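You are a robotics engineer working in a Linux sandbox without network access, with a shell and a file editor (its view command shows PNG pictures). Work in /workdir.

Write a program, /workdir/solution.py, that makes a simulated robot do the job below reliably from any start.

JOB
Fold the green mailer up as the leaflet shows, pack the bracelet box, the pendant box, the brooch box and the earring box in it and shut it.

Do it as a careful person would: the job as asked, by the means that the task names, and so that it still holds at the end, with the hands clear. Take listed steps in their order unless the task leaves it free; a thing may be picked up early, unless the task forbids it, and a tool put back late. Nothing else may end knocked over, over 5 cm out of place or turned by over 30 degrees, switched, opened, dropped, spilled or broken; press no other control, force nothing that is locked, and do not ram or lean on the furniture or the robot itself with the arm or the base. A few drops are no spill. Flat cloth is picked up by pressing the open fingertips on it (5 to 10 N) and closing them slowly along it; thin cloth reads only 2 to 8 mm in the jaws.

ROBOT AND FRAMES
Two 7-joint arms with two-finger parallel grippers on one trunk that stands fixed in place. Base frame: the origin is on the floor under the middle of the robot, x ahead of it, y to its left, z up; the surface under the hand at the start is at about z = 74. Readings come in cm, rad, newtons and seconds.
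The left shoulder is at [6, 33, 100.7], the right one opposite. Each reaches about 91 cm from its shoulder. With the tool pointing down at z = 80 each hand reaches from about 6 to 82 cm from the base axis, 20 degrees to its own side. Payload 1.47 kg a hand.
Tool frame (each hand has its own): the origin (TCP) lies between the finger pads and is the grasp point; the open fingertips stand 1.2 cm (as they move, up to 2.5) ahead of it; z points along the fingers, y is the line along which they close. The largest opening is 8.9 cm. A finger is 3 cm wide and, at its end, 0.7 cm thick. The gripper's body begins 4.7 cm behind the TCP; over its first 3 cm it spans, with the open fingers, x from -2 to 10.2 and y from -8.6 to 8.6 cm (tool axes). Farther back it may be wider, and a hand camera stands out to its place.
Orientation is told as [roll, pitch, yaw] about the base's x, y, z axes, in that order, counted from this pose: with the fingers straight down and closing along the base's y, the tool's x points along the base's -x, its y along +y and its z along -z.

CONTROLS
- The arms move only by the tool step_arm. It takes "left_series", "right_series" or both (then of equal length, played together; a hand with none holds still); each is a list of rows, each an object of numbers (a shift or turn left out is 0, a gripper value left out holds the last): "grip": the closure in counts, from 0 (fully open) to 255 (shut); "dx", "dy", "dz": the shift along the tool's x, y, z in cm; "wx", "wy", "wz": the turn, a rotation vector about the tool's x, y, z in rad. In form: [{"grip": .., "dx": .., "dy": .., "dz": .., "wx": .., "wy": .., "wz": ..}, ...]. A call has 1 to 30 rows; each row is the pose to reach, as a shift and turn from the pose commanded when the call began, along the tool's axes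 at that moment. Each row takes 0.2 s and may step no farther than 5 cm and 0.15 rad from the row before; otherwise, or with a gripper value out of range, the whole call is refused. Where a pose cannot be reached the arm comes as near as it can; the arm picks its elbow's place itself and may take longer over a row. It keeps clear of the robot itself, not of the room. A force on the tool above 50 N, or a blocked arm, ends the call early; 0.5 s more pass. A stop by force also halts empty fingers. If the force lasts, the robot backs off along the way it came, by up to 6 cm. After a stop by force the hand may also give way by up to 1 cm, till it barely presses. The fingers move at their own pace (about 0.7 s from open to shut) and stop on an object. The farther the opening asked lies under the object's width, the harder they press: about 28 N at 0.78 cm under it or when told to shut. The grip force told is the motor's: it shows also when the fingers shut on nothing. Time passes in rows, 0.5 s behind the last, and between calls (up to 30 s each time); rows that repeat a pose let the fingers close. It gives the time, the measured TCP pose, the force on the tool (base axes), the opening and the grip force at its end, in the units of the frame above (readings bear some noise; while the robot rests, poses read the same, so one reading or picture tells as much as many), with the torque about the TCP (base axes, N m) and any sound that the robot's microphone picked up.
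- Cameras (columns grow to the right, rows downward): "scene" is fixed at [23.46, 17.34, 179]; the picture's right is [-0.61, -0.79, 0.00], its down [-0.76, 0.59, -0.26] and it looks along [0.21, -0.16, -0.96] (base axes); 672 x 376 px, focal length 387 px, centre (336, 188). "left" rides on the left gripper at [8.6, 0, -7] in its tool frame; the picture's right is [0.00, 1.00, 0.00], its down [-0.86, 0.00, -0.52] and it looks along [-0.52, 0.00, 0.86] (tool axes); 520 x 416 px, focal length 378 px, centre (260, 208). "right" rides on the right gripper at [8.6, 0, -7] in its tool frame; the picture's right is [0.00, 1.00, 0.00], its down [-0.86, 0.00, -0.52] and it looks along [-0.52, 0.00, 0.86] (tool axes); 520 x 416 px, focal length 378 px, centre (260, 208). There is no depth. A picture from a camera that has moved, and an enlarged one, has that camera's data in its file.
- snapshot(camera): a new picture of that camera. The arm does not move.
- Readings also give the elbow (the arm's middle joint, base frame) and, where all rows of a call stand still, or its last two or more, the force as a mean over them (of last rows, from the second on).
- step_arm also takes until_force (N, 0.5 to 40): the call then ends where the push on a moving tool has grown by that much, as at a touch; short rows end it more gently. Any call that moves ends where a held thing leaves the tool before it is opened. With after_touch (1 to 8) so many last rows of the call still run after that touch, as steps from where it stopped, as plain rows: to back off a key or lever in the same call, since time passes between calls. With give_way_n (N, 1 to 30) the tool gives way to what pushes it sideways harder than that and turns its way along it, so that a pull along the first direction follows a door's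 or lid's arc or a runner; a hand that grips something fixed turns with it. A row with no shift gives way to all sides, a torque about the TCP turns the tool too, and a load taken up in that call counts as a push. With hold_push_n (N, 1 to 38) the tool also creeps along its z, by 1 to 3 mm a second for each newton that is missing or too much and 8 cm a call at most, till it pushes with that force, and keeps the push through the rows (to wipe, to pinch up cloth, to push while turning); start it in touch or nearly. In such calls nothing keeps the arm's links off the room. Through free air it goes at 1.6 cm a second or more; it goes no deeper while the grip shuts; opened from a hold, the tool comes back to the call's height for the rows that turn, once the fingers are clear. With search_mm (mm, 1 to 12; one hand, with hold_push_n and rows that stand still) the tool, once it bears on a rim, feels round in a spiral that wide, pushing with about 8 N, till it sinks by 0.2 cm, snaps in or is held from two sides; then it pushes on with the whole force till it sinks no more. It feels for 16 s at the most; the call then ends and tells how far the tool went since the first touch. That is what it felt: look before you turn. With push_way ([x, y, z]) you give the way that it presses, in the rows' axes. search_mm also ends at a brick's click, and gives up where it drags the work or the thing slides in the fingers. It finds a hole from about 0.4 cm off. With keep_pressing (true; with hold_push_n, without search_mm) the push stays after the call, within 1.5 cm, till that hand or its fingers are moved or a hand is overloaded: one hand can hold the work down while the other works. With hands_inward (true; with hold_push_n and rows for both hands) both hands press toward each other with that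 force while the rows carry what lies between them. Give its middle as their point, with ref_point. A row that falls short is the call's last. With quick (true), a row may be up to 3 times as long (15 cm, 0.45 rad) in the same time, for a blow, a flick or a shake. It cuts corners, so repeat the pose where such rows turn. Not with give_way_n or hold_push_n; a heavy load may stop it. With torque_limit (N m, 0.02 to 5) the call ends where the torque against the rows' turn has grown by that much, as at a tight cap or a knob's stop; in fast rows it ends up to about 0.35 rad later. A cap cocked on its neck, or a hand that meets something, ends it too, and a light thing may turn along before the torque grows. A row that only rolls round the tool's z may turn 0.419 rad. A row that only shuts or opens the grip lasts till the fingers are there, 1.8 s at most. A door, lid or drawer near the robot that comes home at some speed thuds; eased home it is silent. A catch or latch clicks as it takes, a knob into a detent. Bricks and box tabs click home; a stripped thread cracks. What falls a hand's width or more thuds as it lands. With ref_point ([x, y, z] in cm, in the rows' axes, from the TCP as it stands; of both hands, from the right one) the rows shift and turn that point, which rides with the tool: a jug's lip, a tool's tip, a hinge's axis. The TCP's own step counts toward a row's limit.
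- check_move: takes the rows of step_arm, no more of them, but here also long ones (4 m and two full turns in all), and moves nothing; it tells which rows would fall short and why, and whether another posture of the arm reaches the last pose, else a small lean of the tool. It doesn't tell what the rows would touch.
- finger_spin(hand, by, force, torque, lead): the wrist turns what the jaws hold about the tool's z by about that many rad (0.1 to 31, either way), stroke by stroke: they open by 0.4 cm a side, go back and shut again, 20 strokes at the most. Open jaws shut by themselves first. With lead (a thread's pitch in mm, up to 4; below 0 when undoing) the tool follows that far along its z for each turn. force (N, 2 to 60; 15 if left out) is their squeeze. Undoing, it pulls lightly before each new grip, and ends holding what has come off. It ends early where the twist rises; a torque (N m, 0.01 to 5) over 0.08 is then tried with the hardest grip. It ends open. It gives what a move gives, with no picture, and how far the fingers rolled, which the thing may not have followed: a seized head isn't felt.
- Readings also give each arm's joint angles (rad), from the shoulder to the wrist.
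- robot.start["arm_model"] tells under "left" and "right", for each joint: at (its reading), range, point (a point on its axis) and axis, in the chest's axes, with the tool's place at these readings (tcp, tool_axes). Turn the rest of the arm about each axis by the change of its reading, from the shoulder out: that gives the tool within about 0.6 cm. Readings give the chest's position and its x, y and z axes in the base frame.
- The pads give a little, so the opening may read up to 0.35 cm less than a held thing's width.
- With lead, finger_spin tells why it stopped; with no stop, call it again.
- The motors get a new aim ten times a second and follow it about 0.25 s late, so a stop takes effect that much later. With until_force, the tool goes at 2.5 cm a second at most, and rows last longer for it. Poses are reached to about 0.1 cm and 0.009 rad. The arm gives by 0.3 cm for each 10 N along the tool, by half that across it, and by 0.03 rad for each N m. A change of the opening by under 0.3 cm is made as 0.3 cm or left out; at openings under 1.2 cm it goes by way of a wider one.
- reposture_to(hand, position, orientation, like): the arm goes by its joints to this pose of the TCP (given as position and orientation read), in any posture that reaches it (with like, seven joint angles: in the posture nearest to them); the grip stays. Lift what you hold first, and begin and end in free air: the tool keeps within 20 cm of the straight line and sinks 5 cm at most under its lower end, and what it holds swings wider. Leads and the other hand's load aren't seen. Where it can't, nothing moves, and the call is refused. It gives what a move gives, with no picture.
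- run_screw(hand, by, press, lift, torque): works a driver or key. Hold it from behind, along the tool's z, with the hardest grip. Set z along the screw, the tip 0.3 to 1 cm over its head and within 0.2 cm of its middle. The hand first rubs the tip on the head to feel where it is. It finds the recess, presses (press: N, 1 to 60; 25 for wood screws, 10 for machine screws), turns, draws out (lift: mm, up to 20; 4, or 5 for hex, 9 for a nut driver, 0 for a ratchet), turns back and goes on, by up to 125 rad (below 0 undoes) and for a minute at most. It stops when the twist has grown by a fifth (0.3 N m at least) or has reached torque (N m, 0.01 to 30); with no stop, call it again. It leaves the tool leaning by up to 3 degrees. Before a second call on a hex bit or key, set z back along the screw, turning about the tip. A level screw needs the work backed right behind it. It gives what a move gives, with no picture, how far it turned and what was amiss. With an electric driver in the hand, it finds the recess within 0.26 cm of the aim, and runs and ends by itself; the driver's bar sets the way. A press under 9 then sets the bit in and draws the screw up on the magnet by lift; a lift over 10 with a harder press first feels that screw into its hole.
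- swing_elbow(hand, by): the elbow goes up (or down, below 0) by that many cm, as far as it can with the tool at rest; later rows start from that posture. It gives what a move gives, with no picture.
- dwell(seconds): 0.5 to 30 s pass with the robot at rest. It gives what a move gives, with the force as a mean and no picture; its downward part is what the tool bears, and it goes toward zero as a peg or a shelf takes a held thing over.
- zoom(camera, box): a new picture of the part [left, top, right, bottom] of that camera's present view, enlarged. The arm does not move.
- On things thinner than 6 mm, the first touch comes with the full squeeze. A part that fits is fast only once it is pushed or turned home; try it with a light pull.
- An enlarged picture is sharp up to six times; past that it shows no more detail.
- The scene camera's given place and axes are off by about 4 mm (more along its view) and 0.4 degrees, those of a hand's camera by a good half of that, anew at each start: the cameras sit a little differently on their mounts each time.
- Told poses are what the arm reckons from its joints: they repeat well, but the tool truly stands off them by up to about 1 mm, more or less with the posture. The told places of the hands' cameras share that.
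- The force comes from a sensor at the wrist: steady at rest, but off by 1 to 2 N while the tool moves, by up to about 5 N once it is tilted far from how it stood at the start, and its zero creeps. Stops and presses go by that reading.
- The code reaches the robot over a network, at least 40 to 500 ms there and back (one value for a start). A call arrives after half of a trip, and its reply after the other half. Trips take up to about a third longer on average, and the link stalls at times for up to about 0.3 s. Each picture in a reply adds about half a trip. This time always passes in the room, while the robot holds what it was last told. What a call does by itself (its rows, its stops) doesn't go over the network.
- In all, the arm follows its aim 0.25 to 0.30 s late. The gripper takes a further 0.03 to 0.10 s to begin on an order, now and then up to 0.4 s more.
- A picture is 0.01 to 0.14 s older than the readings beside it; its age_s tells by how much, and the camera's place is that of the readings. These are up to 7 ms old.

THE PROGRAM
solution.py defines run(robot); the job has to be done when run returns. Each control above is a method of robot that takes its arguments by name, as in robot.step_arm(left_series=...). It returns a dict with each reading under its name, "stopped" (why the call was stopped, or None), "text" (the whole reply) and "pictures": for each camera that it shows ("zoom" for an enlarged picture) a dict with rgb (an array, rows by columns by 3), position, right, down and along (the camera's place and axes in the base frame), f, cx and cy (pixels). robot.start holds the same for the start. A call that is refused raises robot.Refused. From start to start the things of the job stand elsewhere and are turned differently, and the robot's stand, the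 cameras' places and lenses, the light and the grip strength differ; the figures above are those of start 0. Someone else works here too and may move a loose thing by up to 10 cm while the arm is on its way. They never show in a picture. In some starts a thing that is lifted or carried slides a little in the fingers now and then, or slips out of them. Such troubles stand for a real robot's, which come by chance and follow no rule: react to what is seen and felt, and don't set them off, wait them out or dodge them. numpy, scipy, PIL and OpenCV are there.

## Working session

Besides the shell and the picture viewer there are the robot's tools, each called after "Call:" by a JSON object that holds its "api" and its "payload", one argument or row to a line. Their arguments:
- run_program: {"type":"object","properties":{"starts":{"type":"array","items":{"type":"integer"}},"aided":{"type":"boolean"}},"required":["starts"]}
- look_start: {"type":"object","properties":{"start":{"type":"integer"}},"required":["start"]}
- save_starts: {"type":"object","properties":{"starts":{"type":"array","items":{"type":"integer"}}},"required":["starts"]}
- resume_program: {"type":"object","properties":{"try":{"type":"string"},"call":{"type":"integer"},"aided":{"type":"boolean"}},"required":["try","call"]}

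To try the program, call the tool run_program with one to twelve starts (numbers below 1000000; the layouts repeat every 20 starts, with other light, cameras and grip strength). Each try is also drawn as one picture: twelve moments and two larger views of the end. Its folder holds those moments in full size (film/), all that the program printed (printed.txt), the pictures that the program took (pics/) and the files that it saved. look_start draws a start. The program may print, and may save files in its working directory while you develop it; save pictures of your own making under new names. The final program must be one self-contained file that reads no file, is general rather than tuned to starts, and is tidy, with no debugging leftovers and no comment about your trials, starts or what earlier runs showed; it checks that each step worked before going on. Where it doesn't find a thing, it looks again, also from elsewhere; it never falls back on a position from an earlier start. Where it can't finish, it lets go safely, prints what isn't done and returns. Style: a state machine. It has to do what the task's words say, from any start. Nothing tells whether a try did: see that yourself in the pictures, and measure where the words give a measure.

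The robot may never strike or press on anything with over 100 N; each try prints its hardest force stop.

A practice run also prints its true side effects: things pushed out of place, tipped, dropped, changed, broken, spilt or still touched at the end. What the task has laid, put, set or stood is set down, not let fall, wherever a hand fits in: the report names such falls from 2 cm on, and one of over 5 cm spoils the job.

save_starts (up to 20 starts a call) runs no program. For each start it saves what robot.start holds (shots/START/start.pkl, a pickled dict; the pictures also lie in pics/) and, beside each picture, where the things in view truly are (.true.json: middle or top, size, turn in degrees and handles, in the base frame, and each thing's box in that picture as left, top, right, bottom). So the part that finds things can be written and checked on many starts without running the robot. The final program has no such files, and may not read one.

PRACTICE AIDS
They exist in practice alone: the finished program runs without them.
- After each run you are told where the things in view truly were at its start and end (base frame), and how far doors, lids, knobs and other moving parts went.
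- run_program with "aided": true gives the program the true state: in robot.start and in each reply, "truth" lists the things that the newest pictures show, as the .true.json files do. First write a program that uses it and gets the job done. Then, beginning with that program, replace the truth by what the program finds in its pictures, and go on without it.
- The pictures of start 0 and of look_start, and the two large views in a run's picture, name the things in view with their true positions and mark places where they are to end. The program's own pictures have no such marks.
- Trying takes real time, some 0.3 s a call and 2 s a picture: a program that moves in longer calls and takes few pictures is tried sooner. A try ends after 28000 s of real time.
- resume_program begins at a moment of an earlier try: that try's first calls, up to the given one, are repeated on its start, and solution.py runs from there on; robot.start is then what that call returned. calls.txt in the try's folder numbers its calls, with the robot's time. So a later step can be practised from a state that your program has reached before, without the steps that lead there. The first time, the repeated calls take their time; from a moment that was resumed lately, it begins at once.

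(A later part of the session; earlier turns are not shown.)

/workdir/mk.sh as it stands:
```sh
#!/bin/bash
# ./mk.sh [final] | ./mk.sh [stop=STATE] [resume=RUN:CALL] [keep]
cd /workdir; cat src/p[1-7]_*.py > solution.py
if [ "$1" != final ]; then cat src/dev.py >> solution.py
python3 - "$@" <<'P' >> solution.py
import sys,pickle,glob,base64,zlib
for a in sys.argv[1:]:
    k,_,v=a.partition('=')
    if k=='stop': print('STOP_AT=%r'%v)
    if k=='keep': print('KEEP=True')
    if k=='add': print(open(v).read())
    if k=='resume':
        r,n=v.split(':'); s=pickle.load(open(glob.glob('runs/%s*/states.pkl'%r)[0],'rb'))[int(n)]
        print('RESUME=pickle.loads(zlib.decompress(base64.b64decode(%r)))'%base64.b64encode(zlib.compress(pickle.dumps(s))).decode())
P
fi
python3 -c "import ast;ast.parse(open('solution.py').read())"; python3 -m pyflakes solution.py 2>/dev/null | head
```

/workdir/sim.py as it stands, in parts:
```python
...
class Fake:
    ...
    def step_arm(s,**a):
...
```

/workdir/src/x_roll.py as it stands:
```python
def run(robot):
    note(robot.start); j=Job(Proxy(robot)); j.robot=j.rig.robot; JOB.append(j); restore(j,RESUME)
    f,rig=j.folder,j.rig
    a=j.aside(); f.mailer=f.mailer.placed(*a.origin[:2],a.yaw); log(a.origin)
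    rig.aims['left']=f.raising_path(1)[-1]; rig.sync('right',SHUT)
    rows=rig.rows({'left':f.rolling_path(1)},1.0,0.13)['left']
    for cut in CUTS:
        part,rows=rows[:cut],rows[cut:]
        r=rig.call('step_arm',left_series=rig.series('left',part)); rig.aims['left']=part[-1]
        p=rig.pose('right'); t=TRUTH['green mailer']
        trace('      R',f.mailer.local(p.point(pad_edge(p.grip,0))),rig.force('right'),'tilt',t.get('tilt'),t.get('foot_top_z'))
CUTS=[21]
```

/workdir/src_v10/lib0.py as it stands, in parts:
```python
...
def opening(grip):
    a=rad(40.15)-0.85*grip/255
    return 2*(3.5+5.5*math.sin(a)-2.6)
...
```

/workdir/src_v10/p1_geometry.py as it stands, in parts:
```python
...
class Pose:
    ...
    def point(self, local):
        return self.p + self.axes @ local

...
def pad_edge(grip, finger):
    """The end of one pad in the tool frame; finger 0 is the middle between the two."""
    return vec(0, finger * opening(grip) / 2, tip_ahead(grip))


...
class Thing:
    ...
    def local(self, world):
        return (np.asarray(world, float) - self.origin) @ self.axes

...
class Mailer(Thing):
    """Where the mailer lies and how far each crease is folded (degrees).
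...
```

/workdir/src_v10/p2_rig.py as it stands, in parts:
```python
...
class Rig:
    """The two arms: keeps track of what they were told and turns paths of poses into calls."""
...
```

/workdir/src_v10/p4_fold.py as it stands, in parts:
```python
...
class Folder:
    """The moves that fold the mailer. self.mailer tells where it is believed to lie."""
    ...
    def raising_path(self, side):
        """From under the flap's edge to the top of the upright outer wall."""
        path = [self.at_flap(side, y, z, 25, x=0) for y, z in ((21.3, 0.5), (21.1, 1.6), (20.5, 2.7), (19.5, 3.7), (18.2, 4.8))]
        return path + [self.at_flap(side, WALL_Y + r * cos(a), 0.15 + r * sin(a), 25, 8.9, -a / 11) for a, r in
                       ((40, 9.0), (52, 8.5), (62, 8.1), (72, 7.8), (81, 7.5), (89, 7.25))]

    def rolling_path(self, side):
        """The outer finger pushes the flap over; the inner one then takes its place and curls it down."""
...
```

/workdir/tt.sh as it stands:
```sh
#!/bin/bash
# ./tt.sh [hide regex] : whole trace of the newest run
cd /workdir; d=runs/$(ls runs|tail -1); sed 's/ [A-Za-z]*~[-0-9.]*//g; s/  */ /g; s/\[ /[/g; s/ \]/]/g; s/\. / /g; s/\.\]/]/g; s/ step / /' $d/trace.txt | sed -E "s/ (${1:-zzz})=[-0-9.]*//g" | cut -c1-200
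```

```bash
cd /workdir && ./tt.sh; sed -i 's/^CUTS=.*/CUTS=[21]/' src/x_roll.py && ./mk.sh resume=099:221 add=src/x_roll.py
```

```text
[50 -13 74]
 #222 l 4 [-0.46 4.3 7.76] F [-1.2 -0.5 2.9] w4.20 | [0 -0.3 0.1] 1 fr=87.7 ba=88.3 Lfe=89.7 Lo=90.1 Lt=70.2 Li=9.6 Rfe=92.5 Rbe=92.2 Ro=30.7
 R [0.44 -9.5 0.52] [-3.8 -4.7 17.8] tilt 0 [74.0, 74.3]
 #223 l 3 [-0.29 5.63 7.09] F [-0.1 -0.4 1.9] w0.00 | [0 -0.3 0.1] 1 fr=87.7 ba=88.3 Lfe=88.5 Lbe=88.6 Lo=80.7 Lt=81.8 Li=9.6 Rfe=92.5 Rbe=92.2 Ro=30.7
 R [0.44 -9.49 0.51] [-4.2 -5.1 19] tilt 0 [74.0, 74.3]
 #224 l 3 [-0.33 5.48 6.86] F [-1.2 -0.6 1.6] w0.00 | [0 -0.3 0.1] 1 fr=87.7 ba=88.3 Lfe=88.7 Lbe=88.7 Lo=82.4 Lt=84.0 Li=8.8 Rfe=92.5 Rbe=92.2 Ro=30.7
 R [0.45 -9.49 0.51] [-5.4 -4.8 18.4] tilt 0 [74.0, 74.3]
 #225 l 3 [-0.4 6.88 7.18] F [-1.2 -0.5 1.2] w3.72 | [0 -0.3 0.1] 1 fr=87.7 ba=88.3 Lfe=89.1 Lbe=89.2 Lo=86.6 Lt=80.4 Li=7.5 Rfe=92.5 Rbe=92.2 Ro=30.7
 R [0.44 -9.48 0.51] [-5.6 -4.8 18.7] tilt 0 [74.0, 74.3]
```

Call:
{"api": "resume_program", "payload": {
  "try": "098_start140",
  "call": 235,
  "aided": true
}}

```text
start 140: the program ran to its end; ended at 524 s after 1 calls; force stops 0; side effects: mailer is still touched; mailer right front ear is still touched; mailer right back ear is still touched; mailer right side is still touched; mailer left side is still touched; mailer left inner is still touched; picture: runs/108_start140/film.png
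truly, at the start (base frame, cm): green mailer middle [35.7, 1.6, 74.1], turned -126.0 degrees; bracelet box middle [36.1, 38.7, 74.8], turned -138.0 degrees; green mailer inside top [36.1, 1.3, 74.3], turned -126.0 degrees; pendant box middle [59.0, -26.3, 74.8], turned 133.0 degrees; brooch box middle [29.7, -32.3, 74.8], turned -165.0 degrees; earring box middle [60.0, 17.8, 74.8], turned -160.0 degrees; green mailer left wall top middle [45.1, 14.6, 74.1], turned to 0.0 degrees (shut 90.0, open 0.0); green mailer left outer wall middle [43.2, 12.0, 74.1], turned to -0.0 degrees (shut 90.0, open 0.0); green mailer left inner wall middle [47.0, 17.3, 74.1], turned to 0.0 degrees (shut 90.0, open 0.0); green mailer left front ear middle [35.9, 16.2, 74.1], turned to -0.0 degrees (shut 90.0, open 0.0); green mailer left back ear middle [49.6, 6.4, 74.1], turned to 0.0 degrees (shut 90.0, open 0.0); green mailer right lid wing middle [43.3, -17.3, 74.1], turned to 0.0 degrees (shut 90.0, open 0.0); green mailer right back ear middle [35.6, -13.1, 74.1], turned to 0.0 degrees (shut 90.0, open 0.0); green mailer lid middle [49.6, -8.4, 74.1], turned to -0.0 degrees (shut 90.0, open 0.0); green mailer front wall middle [28.8, 6.6, 74.1], turned to 0.0 degrees (shut 90.0, open 0.0); green mailer back wall middle [42.7, -3.5, 74.1], turned to -0.0 degrees (shut 90.0, open 0.0)
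truly, at the end (base frame, cm): green mailer middle [50.0, -13.3, 74.1], turned -89.0 degrees; bracelet box middle [36.1, 38.7, 74.8], turned -138.0 degrees; green mailer inside top [50.4, -13.2, 74.3], turned -89.0 degrees; pendant box middle [62.6, -27.1, 74.8], turned 133.0 degrees; brooch box middle [29.7, -32.3, 74.8], turned -165.0 degrees; earring box middle [62.1, 20.0, 74.8], turned -160.0 degrees; green mailer left wall top middle [49.9, -3.8, 80.1], turned to 88.9 degrees (shut 90.0, open 0.0); green mailer left inner wall middle [49.9, -7.0, 79.7], turned to 8.1 degrees (shut 90.0, open 0.0); green mailer right front ear middle [46.9, -22.7, 77.1], turned to 92.5 degrees (shut 90.0, open 0.0); green mailer right outer wall middle [50.2, -25.6, 75.7], turned to 30.7 degrees (shut 90.0, open 0.0); green mailer right back ear middle [53.4, -22.6, 77.0], turned to 92.3 degrees (shut 90.0, open 0.0); green mailer left outer wall middle [49.9, -3.4, 77.1], turned to 90.3 degrees (shut 90.0, open 0.0); green mailer left front ear middle [46.6, -3.8, 77.1], turned to 89.8 degrees (shut 90.0, open 0.0); green mailer right wall top middle [50.2, -28.5, 77.4], turned to 1.1 degrees (shut 90.0, open 0.0); green mailer left back ear middle [53.1, -3.7, 77.0], turned to 89.8 degrees (shut 90.0, open 0.0); green mailer left lid wing middle [55.8, -2.3, 85.6], turned to 0.1 degrees (shut 90.0, open 0.0)
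truly, parts that move: green mailer left wall top turns from 90 (shut) to 0 (open) degrees: 0 at the start, 0 to 88.9 on the way, 88.9 at the end; green mailer left outer wall turns from 90 (shut) to 0 (open) degrees: -0 at the start, -0 to 90.3 on the way, 90.3 at the end; green mailer left inner wall turns from 90 (shut) to 0 (open) degrees: 0 at the start, 0 to 8.1 on the way, 8.1 at the end; green mailer left front ear turns from 90 (shut) to 0 (open) degrees: -0 at the start, -0 to 89.8 on the way, 89.8 at the end; green mailer left back ear turns from 90 (shut) to 0 (open) degrees: 0 at the start, 0 to 89.8 on the way, 89.8 at the end; green mailer right lid wing turns from 90 (shut) to 0 (open) degrees: 0 at the start, 0 to 0.4 on the way, 0.4 at the end; green mailer right back ear turns from 90 (shut) to 0 (open) degrees: 0 at the start, 0 to 92.3 on the way, 92.3 at the end; green mailer lid turns from 90 (shut) to 0 (open) degrees: -0 at the start, -0 to -0 on the way, -0 at the end
```

```bash
cd /workdir && ./tt.sh
```

```text
[50 -13 74]
 #222 l 21 [-0.27 7.65 5.5] F [0.3 0 2.2] w4.08 | [0 -0.3 0.1] 1 fr=87.7 ba=88.3 Lfe=89.8 Lbe=89.8 Lo=90.3 Lt=88.9 Li=8.1 Rfe=92.5 Rbe=92.3 Ro=30.7
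 R [0.44 -9.48 0.51] [-4.9 -4.8 20.2] tilt 0 [74.0, 74.3]
```

```bash
cd /workdir && cat > src/x_lag.py <<'E'
LAG=2
_series=Rig.series
def series(rig,hand,poses):
    s=_series(rig,hand,poses)
    grips=[rig.aims[hand].grip]*LAG+[r['grip'] for r in s]
    s=s+[dict(s[-1]) for _ in range(LAG)]
    return [dict(r,grip=round(float(g),4)) for r,g in zip(s,grips)][:30]
Rig.series=series
E
./mk.sh resume=099:221 add=src/x_roll.py add=src/x_lag.py
```

```text
(no output)
```

Call:
{"api": "resume_program", "payload": {
  "try": "098_start140",
  "call": 235,
  "aided": true
}}

```text
start 140: the program ran to its end; ended at 525 s after 1 calls; force stops 0; side effects: mailer is still touched; mailer right front ear is still touched; mailer right back ear is still touched; mailer right side is still touched; mailer left side is still touched; mailer left inner is still touched; picture: runs/109_start140/film.png
truly, at the start (base frame, cm): green mailer middle [35.7, 1.6, 74.1], turned -126.0 degrees; bracelet box middle [36.1, 38.7, 74.8], turned -138.0 degrees; green mailer inside top [36.1, 1.3, 74.3], turned -126.0 degrees; pendant box middle [59.0, -26.3, 74.8], turned 133.0 degrees; brooch box middle [29.7, -32.3, 74.8], turned -165.0 degrees; earring box middle [60.0, 17.8, 74.8], turned -160.0 degrees; green mailer left wall top middle [45.1, 14.6, 74.1], turned to 0.0 degrees (shut 90.0, open 0.0); green mailer left outer wall middle [43.2, 12.0, 74.1], turned to -0.0 degrees (shut 90.0, open 0.0); green mailer left inner wall middle [47.0, 17.3, 74.1], turned to 0.0 degrees (shut 90.0, open 0.0); green mailer left front ear middle [35.9, 16.2, 74.1], turned to -0.0 degrees (shut 90.0, open 0.0); green mailer left back ear middle [49.6, 6.4, 74.1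], turned to 0.0 degrees (shut 90.0, open 0.0); green mailer right lid wing middle [43.3, -17.3, 74.1], turned to 0.0 degrees (shut 90.0, open 0.0); green mailer right back ear middle [35.6, -13.1, 74.1], turned to 0.0 degrees (shut 90.0, open 0.0); green mailer lid middle [49.6, -8.4, 74.1], turned to -0.0 degrees (shut 90.0, open 0.0); green mailer front wall middle [28.8, 6.6, 74.1], turned to 0.0 degrees (shut 90.0, open 0.0); green mailer back wall middle [42.7, -3.5, 74.1], turned to -0.0 degrees (shut 90.0, open 0.0)
truly, at the end (base frame, cm): green mailer middle [50.0, -13.2, 74.2], turned -89.0 degrees; bracelet box middle [36.1, 38.7, 74.8], turned -138.0 degrees; green mailer inside top [50.4, -13.2, 74.3], turned -89.0 degrees; pendant box middle [62.6, -27.1, 74.8], turned 133.0 degrees; brooch box middle [29.7, -32.3, 74.8], turned -165.0 degrees; earring box middle [62.1, 20.0, 74.8], turned -160.0 degrees; green mailer left wall top middle [49.9, -3.8, 80.1], turned to 87.9 degrees (shut 90.0, open 0.0); green mailer left inner wall middle [49.9, -7.0, 79.7], turned to 8.9 degrees (shut 90.0, open 0.0); green mailer right front ear middle [46.9, -22.6, 77.1], turned to 92.5 degrees (shut 90.0, open 0.0); green mailer right outer wall middle [50.2, -25.6, 75.7], turned to 30.7 degrees (shut 90.0, open 0.0); green mailer right back ear middle [53.4, -22.6, 77.0], turned to 92.2 degrees (shut 90.0, open 0.0); green mailer left outer wall middle [49.8, -3.4, 77.1], turned to 90.4 degrees (shut 90.0, open 0.0); green mailer left front ear middle [46.6, -3.8, 77.1], turned to 90.0 degrees (shut 90.0, open 0.0); green mailer right wall top middle [50.2, -28.4, 77.4], turned to 1.1 degrees (shut 90.0, open 0.0); green mailer left back ear middle [53.1, -3.7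, 77.0], turned to 90.0 degrees (shut 90.0, open 0.0); green mailer left lid wing middle [55.8, -2.3, 85.6], turned to 0.1 degrees (shut 90.0, open 0.0)
truly, parts that move: green mailer left wall top turns from 90 (shut) to 0 (open) degrees: 0 at the start, 0 to 87.9 on the way, 87.9 at the end; green mailer left outer wall turns from 90 (shut) to 0 (open) degrees: -0 at the start, -0 to 90.4 on the way, 90.4 at the end; green mailer left inner wall turns from 90 (shut) to 0 (open) degrees: 0 at the start, 0 to 8.9 on the way, 8.9 at the end; green mailer left front ear turns from 90 (shut) to 0 (open) degrees: -0 at the start, -0 to 90 on the way, 90 at the end; green mailer left back ear turns from 90 (shut) to 0 (open) degrees: 0 at the start, 0 to 90 on the way, 90 at the end; green mailer right lid wing turns from 90 (shut) to 0 (open) degrees: 0 at the start, 0 to 0.4 on the way, 0.4 at the end; green mailer right back ear turns from 90 (shut) to 0 (open) degrees: 0 at the start, 0 to 92.2 on the way, 92.2 at the end; green mailer lid turns from 90 (shut) to 0 (open) degrees: -0 at the start, -0 to -0 on the way, -0 at the end
```

```bash
cd /workdir && ./tt.sh; sed -n 1,140p src/p1*.py
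```

```text
[50 -13 74]
 #222 l 23 [-0.26 7.65 5.49] F [-1.1 0.9 0.6] w4.11 | [0 -0.2 0.1] 1 fr=87.7 ba=88.3 Lfe=90.0 Lbe=90.0 Lo=90.4 Lt=87.9 Li=8.9 Rfe=92.5 Rbe=92.2 Ro=30.7
 R [0.44 -9.47 0.5] [-6.2 -4.3 19.3] tilt 0 [74.0, 74.3]
import collections
import contextlib
import copy
import enum
import itertools
import math
import re

import cv2
import numpy as np
from scipy import ndimage
from scipy.optimize import least_squares
from scipy.spatial.transform import Rotation

# ----------------------------------------------------------------------------- geometry

HANDS = ("left", "right")
SIDE = {"left": 1, "right": -1}
HAND = {1: "left", -1: "right"}
TOOL_DOWN = np.diag([-1.0, 1.0, -1.0])
UP = np.array([0.0, 0.0, 1.0])
TABLE = 74.0


def vec(*values):
    return np.array(values, float)


def unit(v):
    return v / np.linalg.norm(v)


def sin(degrees):
    return math.sin(math.radians(degrees))


def cos(degrees):
    return math.cos(math.radians(degrees))


def wrap(degrees, period=360.0):
    return (degrees + period / 2) % period - period / 2


def turn_about(axis, radians):
    x, y, z = axis
    k = np.array([[0, -z, y], [z, 0, -x], [-y, x, 0]])
    return np.eye(3) + math.sin(radians) * k + (1 - math.cos(radians)) * k @ k


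def rot_x(degrees):
    return turn_about((1, 0, 0), math.radians(degrees))


def rot_y(degrees):
    return turn_about((0, 1, 0), math.radians(degrees))


def rot_z(degrees):
    return turn_about((0, 0, 1), math.radians(degrees))


def heading(axes):
    return math.degrees(math.atan2(axes[1, 0], axes[0, 0]))


def rotvec(matrix):
    return cv2.Rodrigues(np.ascontiguousarray(matrix))[0].ravel()


def from_rotvec(vector):
    return cv2.Rodrigues(np.asarray(vector, float))[0]


class Pose:
    """A place of the TCP, the tool's axes, and the grip in counts."""

    def __init__(self, p, axes, grip):
        self.p, self.axes, self.grip = np.asarray(p, float), axes, grip

    def moved(self, shift):
        return Pose(self.p + shift, self.axes, self.grip)

    def with_grip(self, grip):
        return Pose(self.p, self.axes, grip)

    def point(self, local):
        return self.p + self.axes @ local

    def towards(self, other, part):
        turn = from_rotvec(rotvec(self.axes.T @ other.axes) * part)
        return Pose(self.p + (other.p - self.p) * part, self.axes @ turn, other.grip)

    def upright(self):
        """The tool's axes after the least turn that points it straight down."""
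        axis = np.cross(self.axes[:, 2], -UP)
        length = np.linalg.norm(axis)
        return self.axes if length < 1e-6 else turn_about(axis / length, math.atan2(length, -self.axes[2, 2])) @ self.axes

    def gap(self, other):
        return np.linalg.norm(other.p - self.p), np.linalg.norm(rotvec(self.axes.T @ other.axes))


def in_steps(path, step, turn):
    """A path of poses with further ones put in between."""
    poses = [path[0]]
    for a, b in zip(path, path[1:]):
        count = max(1, math.ceil(max(np.array(a.gap(b)) / (step, turn))))
        poses += [a.towards(b, (k + 1) / count) for k in range(count)]
    return poses


# ----------------------------------------------------------------------------- the gripper

OPEN, SHUT = 0, 255
LINK, LINK_OPEN, LINK_SWING = 5.5, math.radians(40.15), 0.85


def link_angle(grip):
    return LINK_OPEN - LINK_SWING * grip / SHUT


def opening(grip):
    return max(0.0, 2 * (0.9 + LINK * math.sin(link_angle(grip))))


def grip_for(width):
    angle = math.asin((min(max(width, 0.0), 8.89) / 2 - 0.9) / LINK)
    return min(SHUT, max(OPEN, (LINK_OPEN - angle) / LINK_SWING * SHUT))


def tip_ahead(grip):
    return LINK * math.cos(link_angle(grip)) - 3.0


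def pad_edge(grip, finger):
    """The end of one pad in the tool frame; finger 0 is the middle between the two."""
    return vec(0, finger * opening(grip) / 2, tip_ahead(grip))
```

View /workdir/runs/100_start140/film.png

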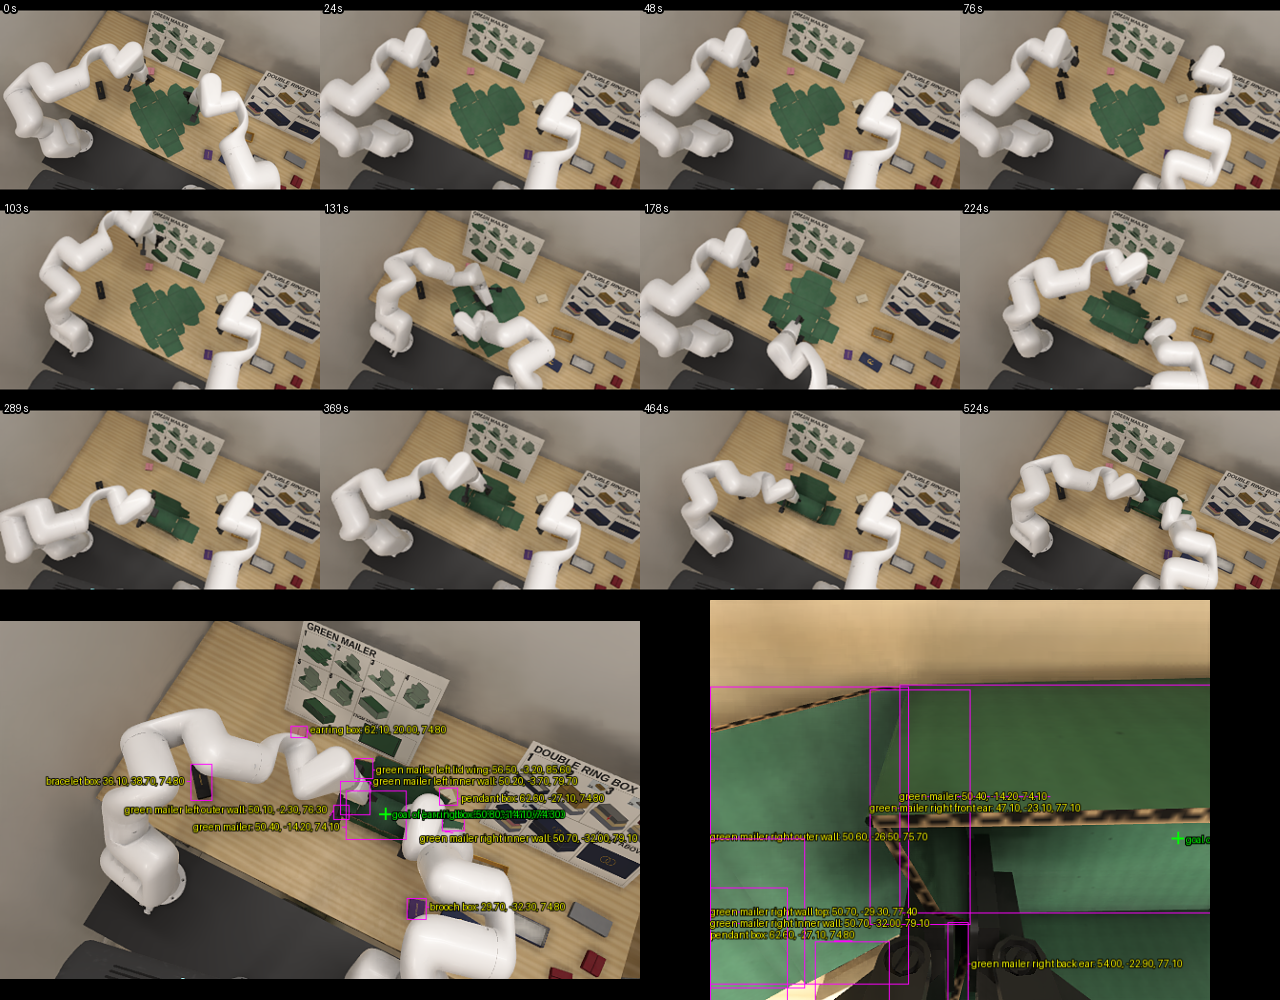

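```bash
cd /workdir && grep -n "STOP\|MOVED\|slide\|!!" runs/099_start140/trace.txt | cut -c1-150 | head -30; cat > /tmp/rows.py <<'E'
import glob
exec(''.join(open(f).read() for f in sorted(glob.glob('/workdir/src/p[1-7]_*.py'))))
f=Folder(None,None); f.mailer=Mailer(50,-13,0)
class R: aims={'left':f.raising_path(1)[-1]}
rows=Rig.rows(R,{'left':f.rolling_path(1)},1.0,0.13)['left']
np.set_printoptions(precision=2,suppress=True)
for i,p in enumerate([R.aims['left']]+rows):
    print(i,'w%.1f'%opening(p.grip),'out',f.mailer.local(p.point(pad_edge(p.grip,1)))[1:],'in',f.mailer.local(p.point(pad_edge(p.grip,-1)))[1:],'lean %.0f'%math.degrees(math.asin(-p.axes[1,2])))
E
python3 /tmp/rows.py
```

```text
34:   MOVED #28 pendant box [58.9, -26.3, 74.9] [62.5, -27.1, 76.6]
36:   MOVED #29 pendant box [62.5, -27.1, 76.6] [62.5, -27.1, 74.9]
56:   MOVED #45 earring box [60.0, 17.9, 74.9] [62.0, 19.5, 76.7]
58:   MOVED #46 earring box [62.0, 19.5, 76.7] [61.9, 19.5, 74.9]
81:   MOVED #64 green mailer [36.0, 1.3, 74.2] [36.8, 0.7, 76.9]
83:   MOVED #65 green mailer [36.8, 0.7, 76.9] [36.2, 1.1, 74.5]
88:   MOVED #69 green mailer [36.2, 1.1, 74.6] [36.6, 0.9, 76.4]
90:   MOVED #70 green mailer [36.6, 0.9, 76.4] [37.5, 0.2, 78.1]
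92:   MOVED #71 green mailer [37.5, 0.2, 78.1] [39.0, -0.9, 79.5]
100:   MOVED #78 green mailer [38.1, -0.2, 79.3] [36.1, 1.1, 74.4]
134:   STOP #109 stopped in row 3 (right hand): the held thing left the tool; the commanded pose is now the
161:   STOP #133 stopped in row 3 (right hand): the held thing left the tool; the commanded pose is now the
176:   MOVED #145 green mailer [36.8, -0.3, 74.2] [44.1, 0.1, 74.2]
240:   MOVED #207 green mailer [44.3, -0.1, 74.2] [44.3, -0.1, 76.0]
243:   MOVED #209 green mailer [44.3, 0.1, 75.9] [44.3, 0.1, 74.2]
265:   MOVED #228 green mailer [44.3, 0.3, 74.2] [50.1, -12.7, 74.2]
271:   MOVED #231 green mailer [50.1, -12.8, 74.1] [50.0, -12.8, 75.8]
274:   MOVED #233 green mailer [50.1, -13.2, 75.8] [50.1, -13.1, 74.2]
279:   STOP #237 stopped in row 7 (left hand): the held thing left the tool; the commanded pose is now the 
0 w8.9 out [9.96 7.4 ] in [ 1.9  11.12] lean 25
1 w8.9 out [9.2 7.3] in [ 1.14 11.02] lean 25
2 w8.2 out [8.3 7.2] in [ 0.75 10.37] lean 23
3 w6.5 out [7.4 7. ] in [1.33 9.31] lean 21
4 w4.5 out [6.6 6.8] in [2.35 8.25] lean 19
5 w2.5 out [5.8 6.9] in [3.4  7.58] lean 16
6 w0.2 out [5.25 7.08] in [5.09 7.13] lean 16
7 w0.2 out [5.8 6.9] in [5.64 6.94] lean 16
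8 w0.2 out [5.73 6.86] in [5.57 6.89] lean 9
9 w0.2 out [5.67 6.86] in [5.5  6.87] lean 2
10 w0.2 out [5.6 6.9] in [5.44 6.89] lean -5
11 w2.0 out [7.01 7.05] in [5.01 6.87] lean -5
12 w2.0 out [7.49 7.17] in [5.5 7. ] lean -5
13 w4.0 out [8.98 7.36] in [5.   7.01] lean -5
14 w4.0 out [9.48 7.35] in [5.5 7. ] lean -5
15 w6.0 out [10.97  7.63] in [4.99 7.11] lean -5
16 w6.0 out [11.48  7.52] in [5.5 7. ] lean -5
17 w6.0 out [11.46  6.7 ] in [5.46 6.87] lean 2
18 w6.0 out [11.41  5.91] in [5.47 6.77] lean 8
19 w6.0 out [11.32  5.16] in [5.52 6.7 ] lean 15
20 w4.7 out [10.05  5.36] in [5.51 6.57] lean 15
21 w4.6 out [10.02  4.96] in [5.52 5.9 ] lean 12
22 w4.4 out [10.11  4.33] in [5.75 4.94] lean 8
23 w4.1 out [10.12  3.62] in [6.03 3.83] lean 3
24 w3.7 out [10.01  3.09] in [6.31 3.19] lean 2
25 w3.7 out [10.11  2.6 ] in [6.41 2.6 ] lean 0
26 w3.4 out [10.02  2.07] in [6.62 2.07] lean -0
27 w3.4 out [10.08  1.58] in [6.68 1.58] lean -0
28 w3.0 out [10.13  0.92] in [7.13 0.92] lean -0
```

```bash
cd /workdir && cat > /tmp/mini.py <<'E'
import glob,sys
exec(''.join(open(f).read() for f in sorted(glob.glob('/workdir/src/p[1-7]_*.py'))))
f=Folder(None,None); f.mailer=Mailer(50,-13,0)
class R: aims={'left':f.raising_path(1)[-1]}
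rows=Rig.rows(R,{'left':f.rolling_path(1)},1.0,0.13)['left']
s=Rig.series(R,'left',rows[:int(sys.argv[1])])
open('/workdir/solution.py','w').write('''
def run(robot):
    r=robot.step_arm(left_series=%r)
    print(r['time_s'],r['stopped'],r['left_position'],r['left_ft_force'],r['right_position'],r['right_ft_force'],r['right_gripper_width'])
'''%s)
E
python3 /tmp/mini.py 21
```

```text
(no output)
```

Call:
{"api": "resume_program", "payload": {
  "try": "098_start140",
  "call": 235
}}

```text
start 140: the program ran to its end; ended at 524 s after 1 calls; force stops 0; side effects: mailer is still touched; mailer right front ear is still touched; mailer right back ear is still touched; mailer right side is still touched; mailer left inner is still touched; picture: runs/110_start140/film.png
truly, at the start (base frame, cm): green mailer middle [35.7, 1.6, 74.1], turned -126.0 degrees; bracelet box middle [36.1, 38.7, 74.8], turned -138.0 degrees; green mailer inside top [36.1, 1.3, 74.3], turned -126.0 degrees; pendant box middle [59.0, -26.3, 74.8], turned 133.0 degrees; brooch box middle [29.7, -32.3, 74.8], turned -165.0 degrees; earring box middle [60.0, 17.8, 74.8], turned -160.0 degrees; green mailer left wall top middle [45.1, 14.6, 74.1], turned to 0.0 degrees (shut 90.0, open 0.0); green mailer left outer wall middle [43.2, 12.0, 74.1], turned to -0.0 degrees (shut 90.0, open 0.0); green mailer left inner wall middle [47.0, 17.3, 74.1], turned to 0.0 degrees (shut 90.0, open 0.0); green mailer left front ear middle [35.9, 16.2, 74.1], turned to -0.0 degrees (shut 90.0, open 0.0); green mailer left back ear middle [49.6, 6.4, 74.1], turned to 0.0 degrees (shut 90.0, open 0.0); green mailer right lid wing middle [43.3, -17.3, 74.1], turned to 0.0 degrees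 (shut 90.0, open 0.0); green mailer right back ear middle [35.6, -13.1, 74.1], turned to 0.0 degrees (shut 90.0, open 0.0); green mailer lid middle [49.6, -8.4, 74.1], turned to -0.0 degrees (shut 90.0, open 0.0); green mailer front wall middle [28.8, 6.6, 74.1], turned to 0.0 degrees (shut 90.0, open 0.0); green mailer back wall middle [42.7, -3.5, 74.1], turned to -0.0 degrees (shut 90.0, open 0.0)
truly, at the end (base frame, cm): green mailer middle [50.0, -13.2, 74.1], turned -89.0 degrees; bracelet box middle [36.1, 38.7, 74.8], turned -138.0 degrees; green mailer inside top [50.4, -13.2, 74.3], turned -89.0 degrees; pendant box middle [62.6, -27.1, 74.8], turned 133.0 degrees; brooch box middle [29.7, -32.3, 74.8], turned -165.0 degrees; earring box middle [62.1, 20.0, 74.8], turned -160.0 degrees; green mailer left wall top middle [49.9, -3.8, 80.1], turned to 89.0 degrees (shut 90.0, open 0.0); green mailer left inner wall middle [49.9, -7.0, 79.7], turned to 8.4 degrees (shut 90.0, open 0.0); green mailer right front ear middle [46.9, -22.7, 77.1], turned to 92.5 degrees (shut 90.0, open 0.0); green mailer right outer wall middle [50.2, -25.6, 75.7], turned to 30.7 degrees (shut 90.0, open 0.0); green mailer right back ear middle [53.4, -22.6, 77.0], turned to 92.3 degrees (shut 90.0, open 0.0); green mailer left outer wall middle [49.9, -3.4, 77.1], turned to 90.3 degrees (shut 90.0, open 0.0); green mailer left front ear middle [46.6, -3.8, 77.1], turned to 89.8 degrees (shut 90.0, open 0.0); green mailer right wall top middle [50.3, -28.5, 77.4], turned to 1.1 degrees (shut 90.0, open 0.0); green mailer left back ear middle [53.1, -3.7, 77.0], turned to 89.8 degrees (shut 90.0, open 0.0); green mailer left lid wing middle [55.8, -2.3, 85.6], turned to 0.1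 degrees (shut 90.0, open 0.0)
truly, parts that move: green mailer left wall top turns from 90 (shut) to 0 (open) degrees: 0 at the start, 0 to 89 on the way, 89 at the end; green mailer left outer wall turns from 90 (shut) to 0 (open) degrees: -0 at the start, -0 to 90.3 on the way, 90.3 at the end; green mailer left inner wall turns from 90 (shut) to 0 (open) degrees: 0 at the start, 0 to 8.4 on the way, 8.4 at the end; green mailer left front ear turns from 90 (shut) to 0 (open) degrees: -0 at the start, -0 to 89.8 on the way, 89.8 at the end; green mailer left back ear turns from 90 (shut) to 0 (open) degrees: 0 at the start, 0 to 89.8 on the way, 89.8 at the end; green mailer right lid wing turns from 90 (shut) to 0 (open) degrees: 0 at the start, 0 to 0.4 on the way, 0.4 at the end; green mailer right back ear turns from 90 (shut) to 0 (open) degrees: 0 at the start, 0 to 92.3 on the way, 92.3 at the end; green mailer lid turns from 90 (shut) to 0 (open) degrees: -0 at the start, -0 to -0 on the way, -0 at the end
523.8 None [49.41, -4.84, 81.78] [0.0, 0.0, 2.3] [50.1, -22.47, 76.94] [-4.3, -3.7, 20.1] 0.33
```

```bash
cd /workdir && for r in 103 104 105; do grep -E "time_s|_position|ft_force|orientation" runs/${r}_start140/log.txt | tr '\n' ' '; echo; done; cat >> /tmp/rows.py <<'E'
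print('aim',R.aims['left'].p, rows[20].p, f.raising_path(1)[0].p)
E
python3 /tmp/rows.py | tail -1; grep -A12 "^# 234 \|^# 236 " runs/099_start140/texts.txt | grep -E "^#|left_position|left_ft"
```

```text
time_s: 496.2 left_position: [42.02, 28.95, 103.08] left_orientation: [0.0, -0.002, -1.571] left_ft_force: [-0.6, -0.5, 0.1] right_position: [49.86, -22.52, 77.72] right_orientation: [0.003, -0.143, 0.004] right_ft_force: [0.7, -0.5, 0.6] 
time_s: 509.4 left_position: [49.92, 4.69, 77.5] left_orientation: [-0.438, 0.002, 0.004] left_ft_force: [-0.9, 2.1, 0.0] right_position: [49.92, -22.5, 77.71] right_orientation: [0.0, -0.143, 0.0] right_ft_force: [0.6, -2.9, 0.7] 
time_s: 518.9 left_position: [49.22, -6.66, 84.43] left_orientation: [-0.44, -0.136, 0.004] left_ft_force: [-0.4, 0.6, -0.2] right_position: [49.98, -22.37, 76.96] right_orientation: [0.002, -0.141, 0.004] right_ft_force: [-6.2, -3.6, 19.2] 
aim [49.28 -6.56 84.34] [49.45 -4.75 81.68] [50.    4.78 77.47]
# 234 step_arm time_s: 522.5
left_position: [49.36, -6.57, 84.42]
left_ft_force: [-1.0, 1.1, 0.1]
# 236 step_arm time_s: 532.0
left_position: [49.47, -4.79, 81.68]
left_ft_force: [0.2, 0.0, 1.6]
```

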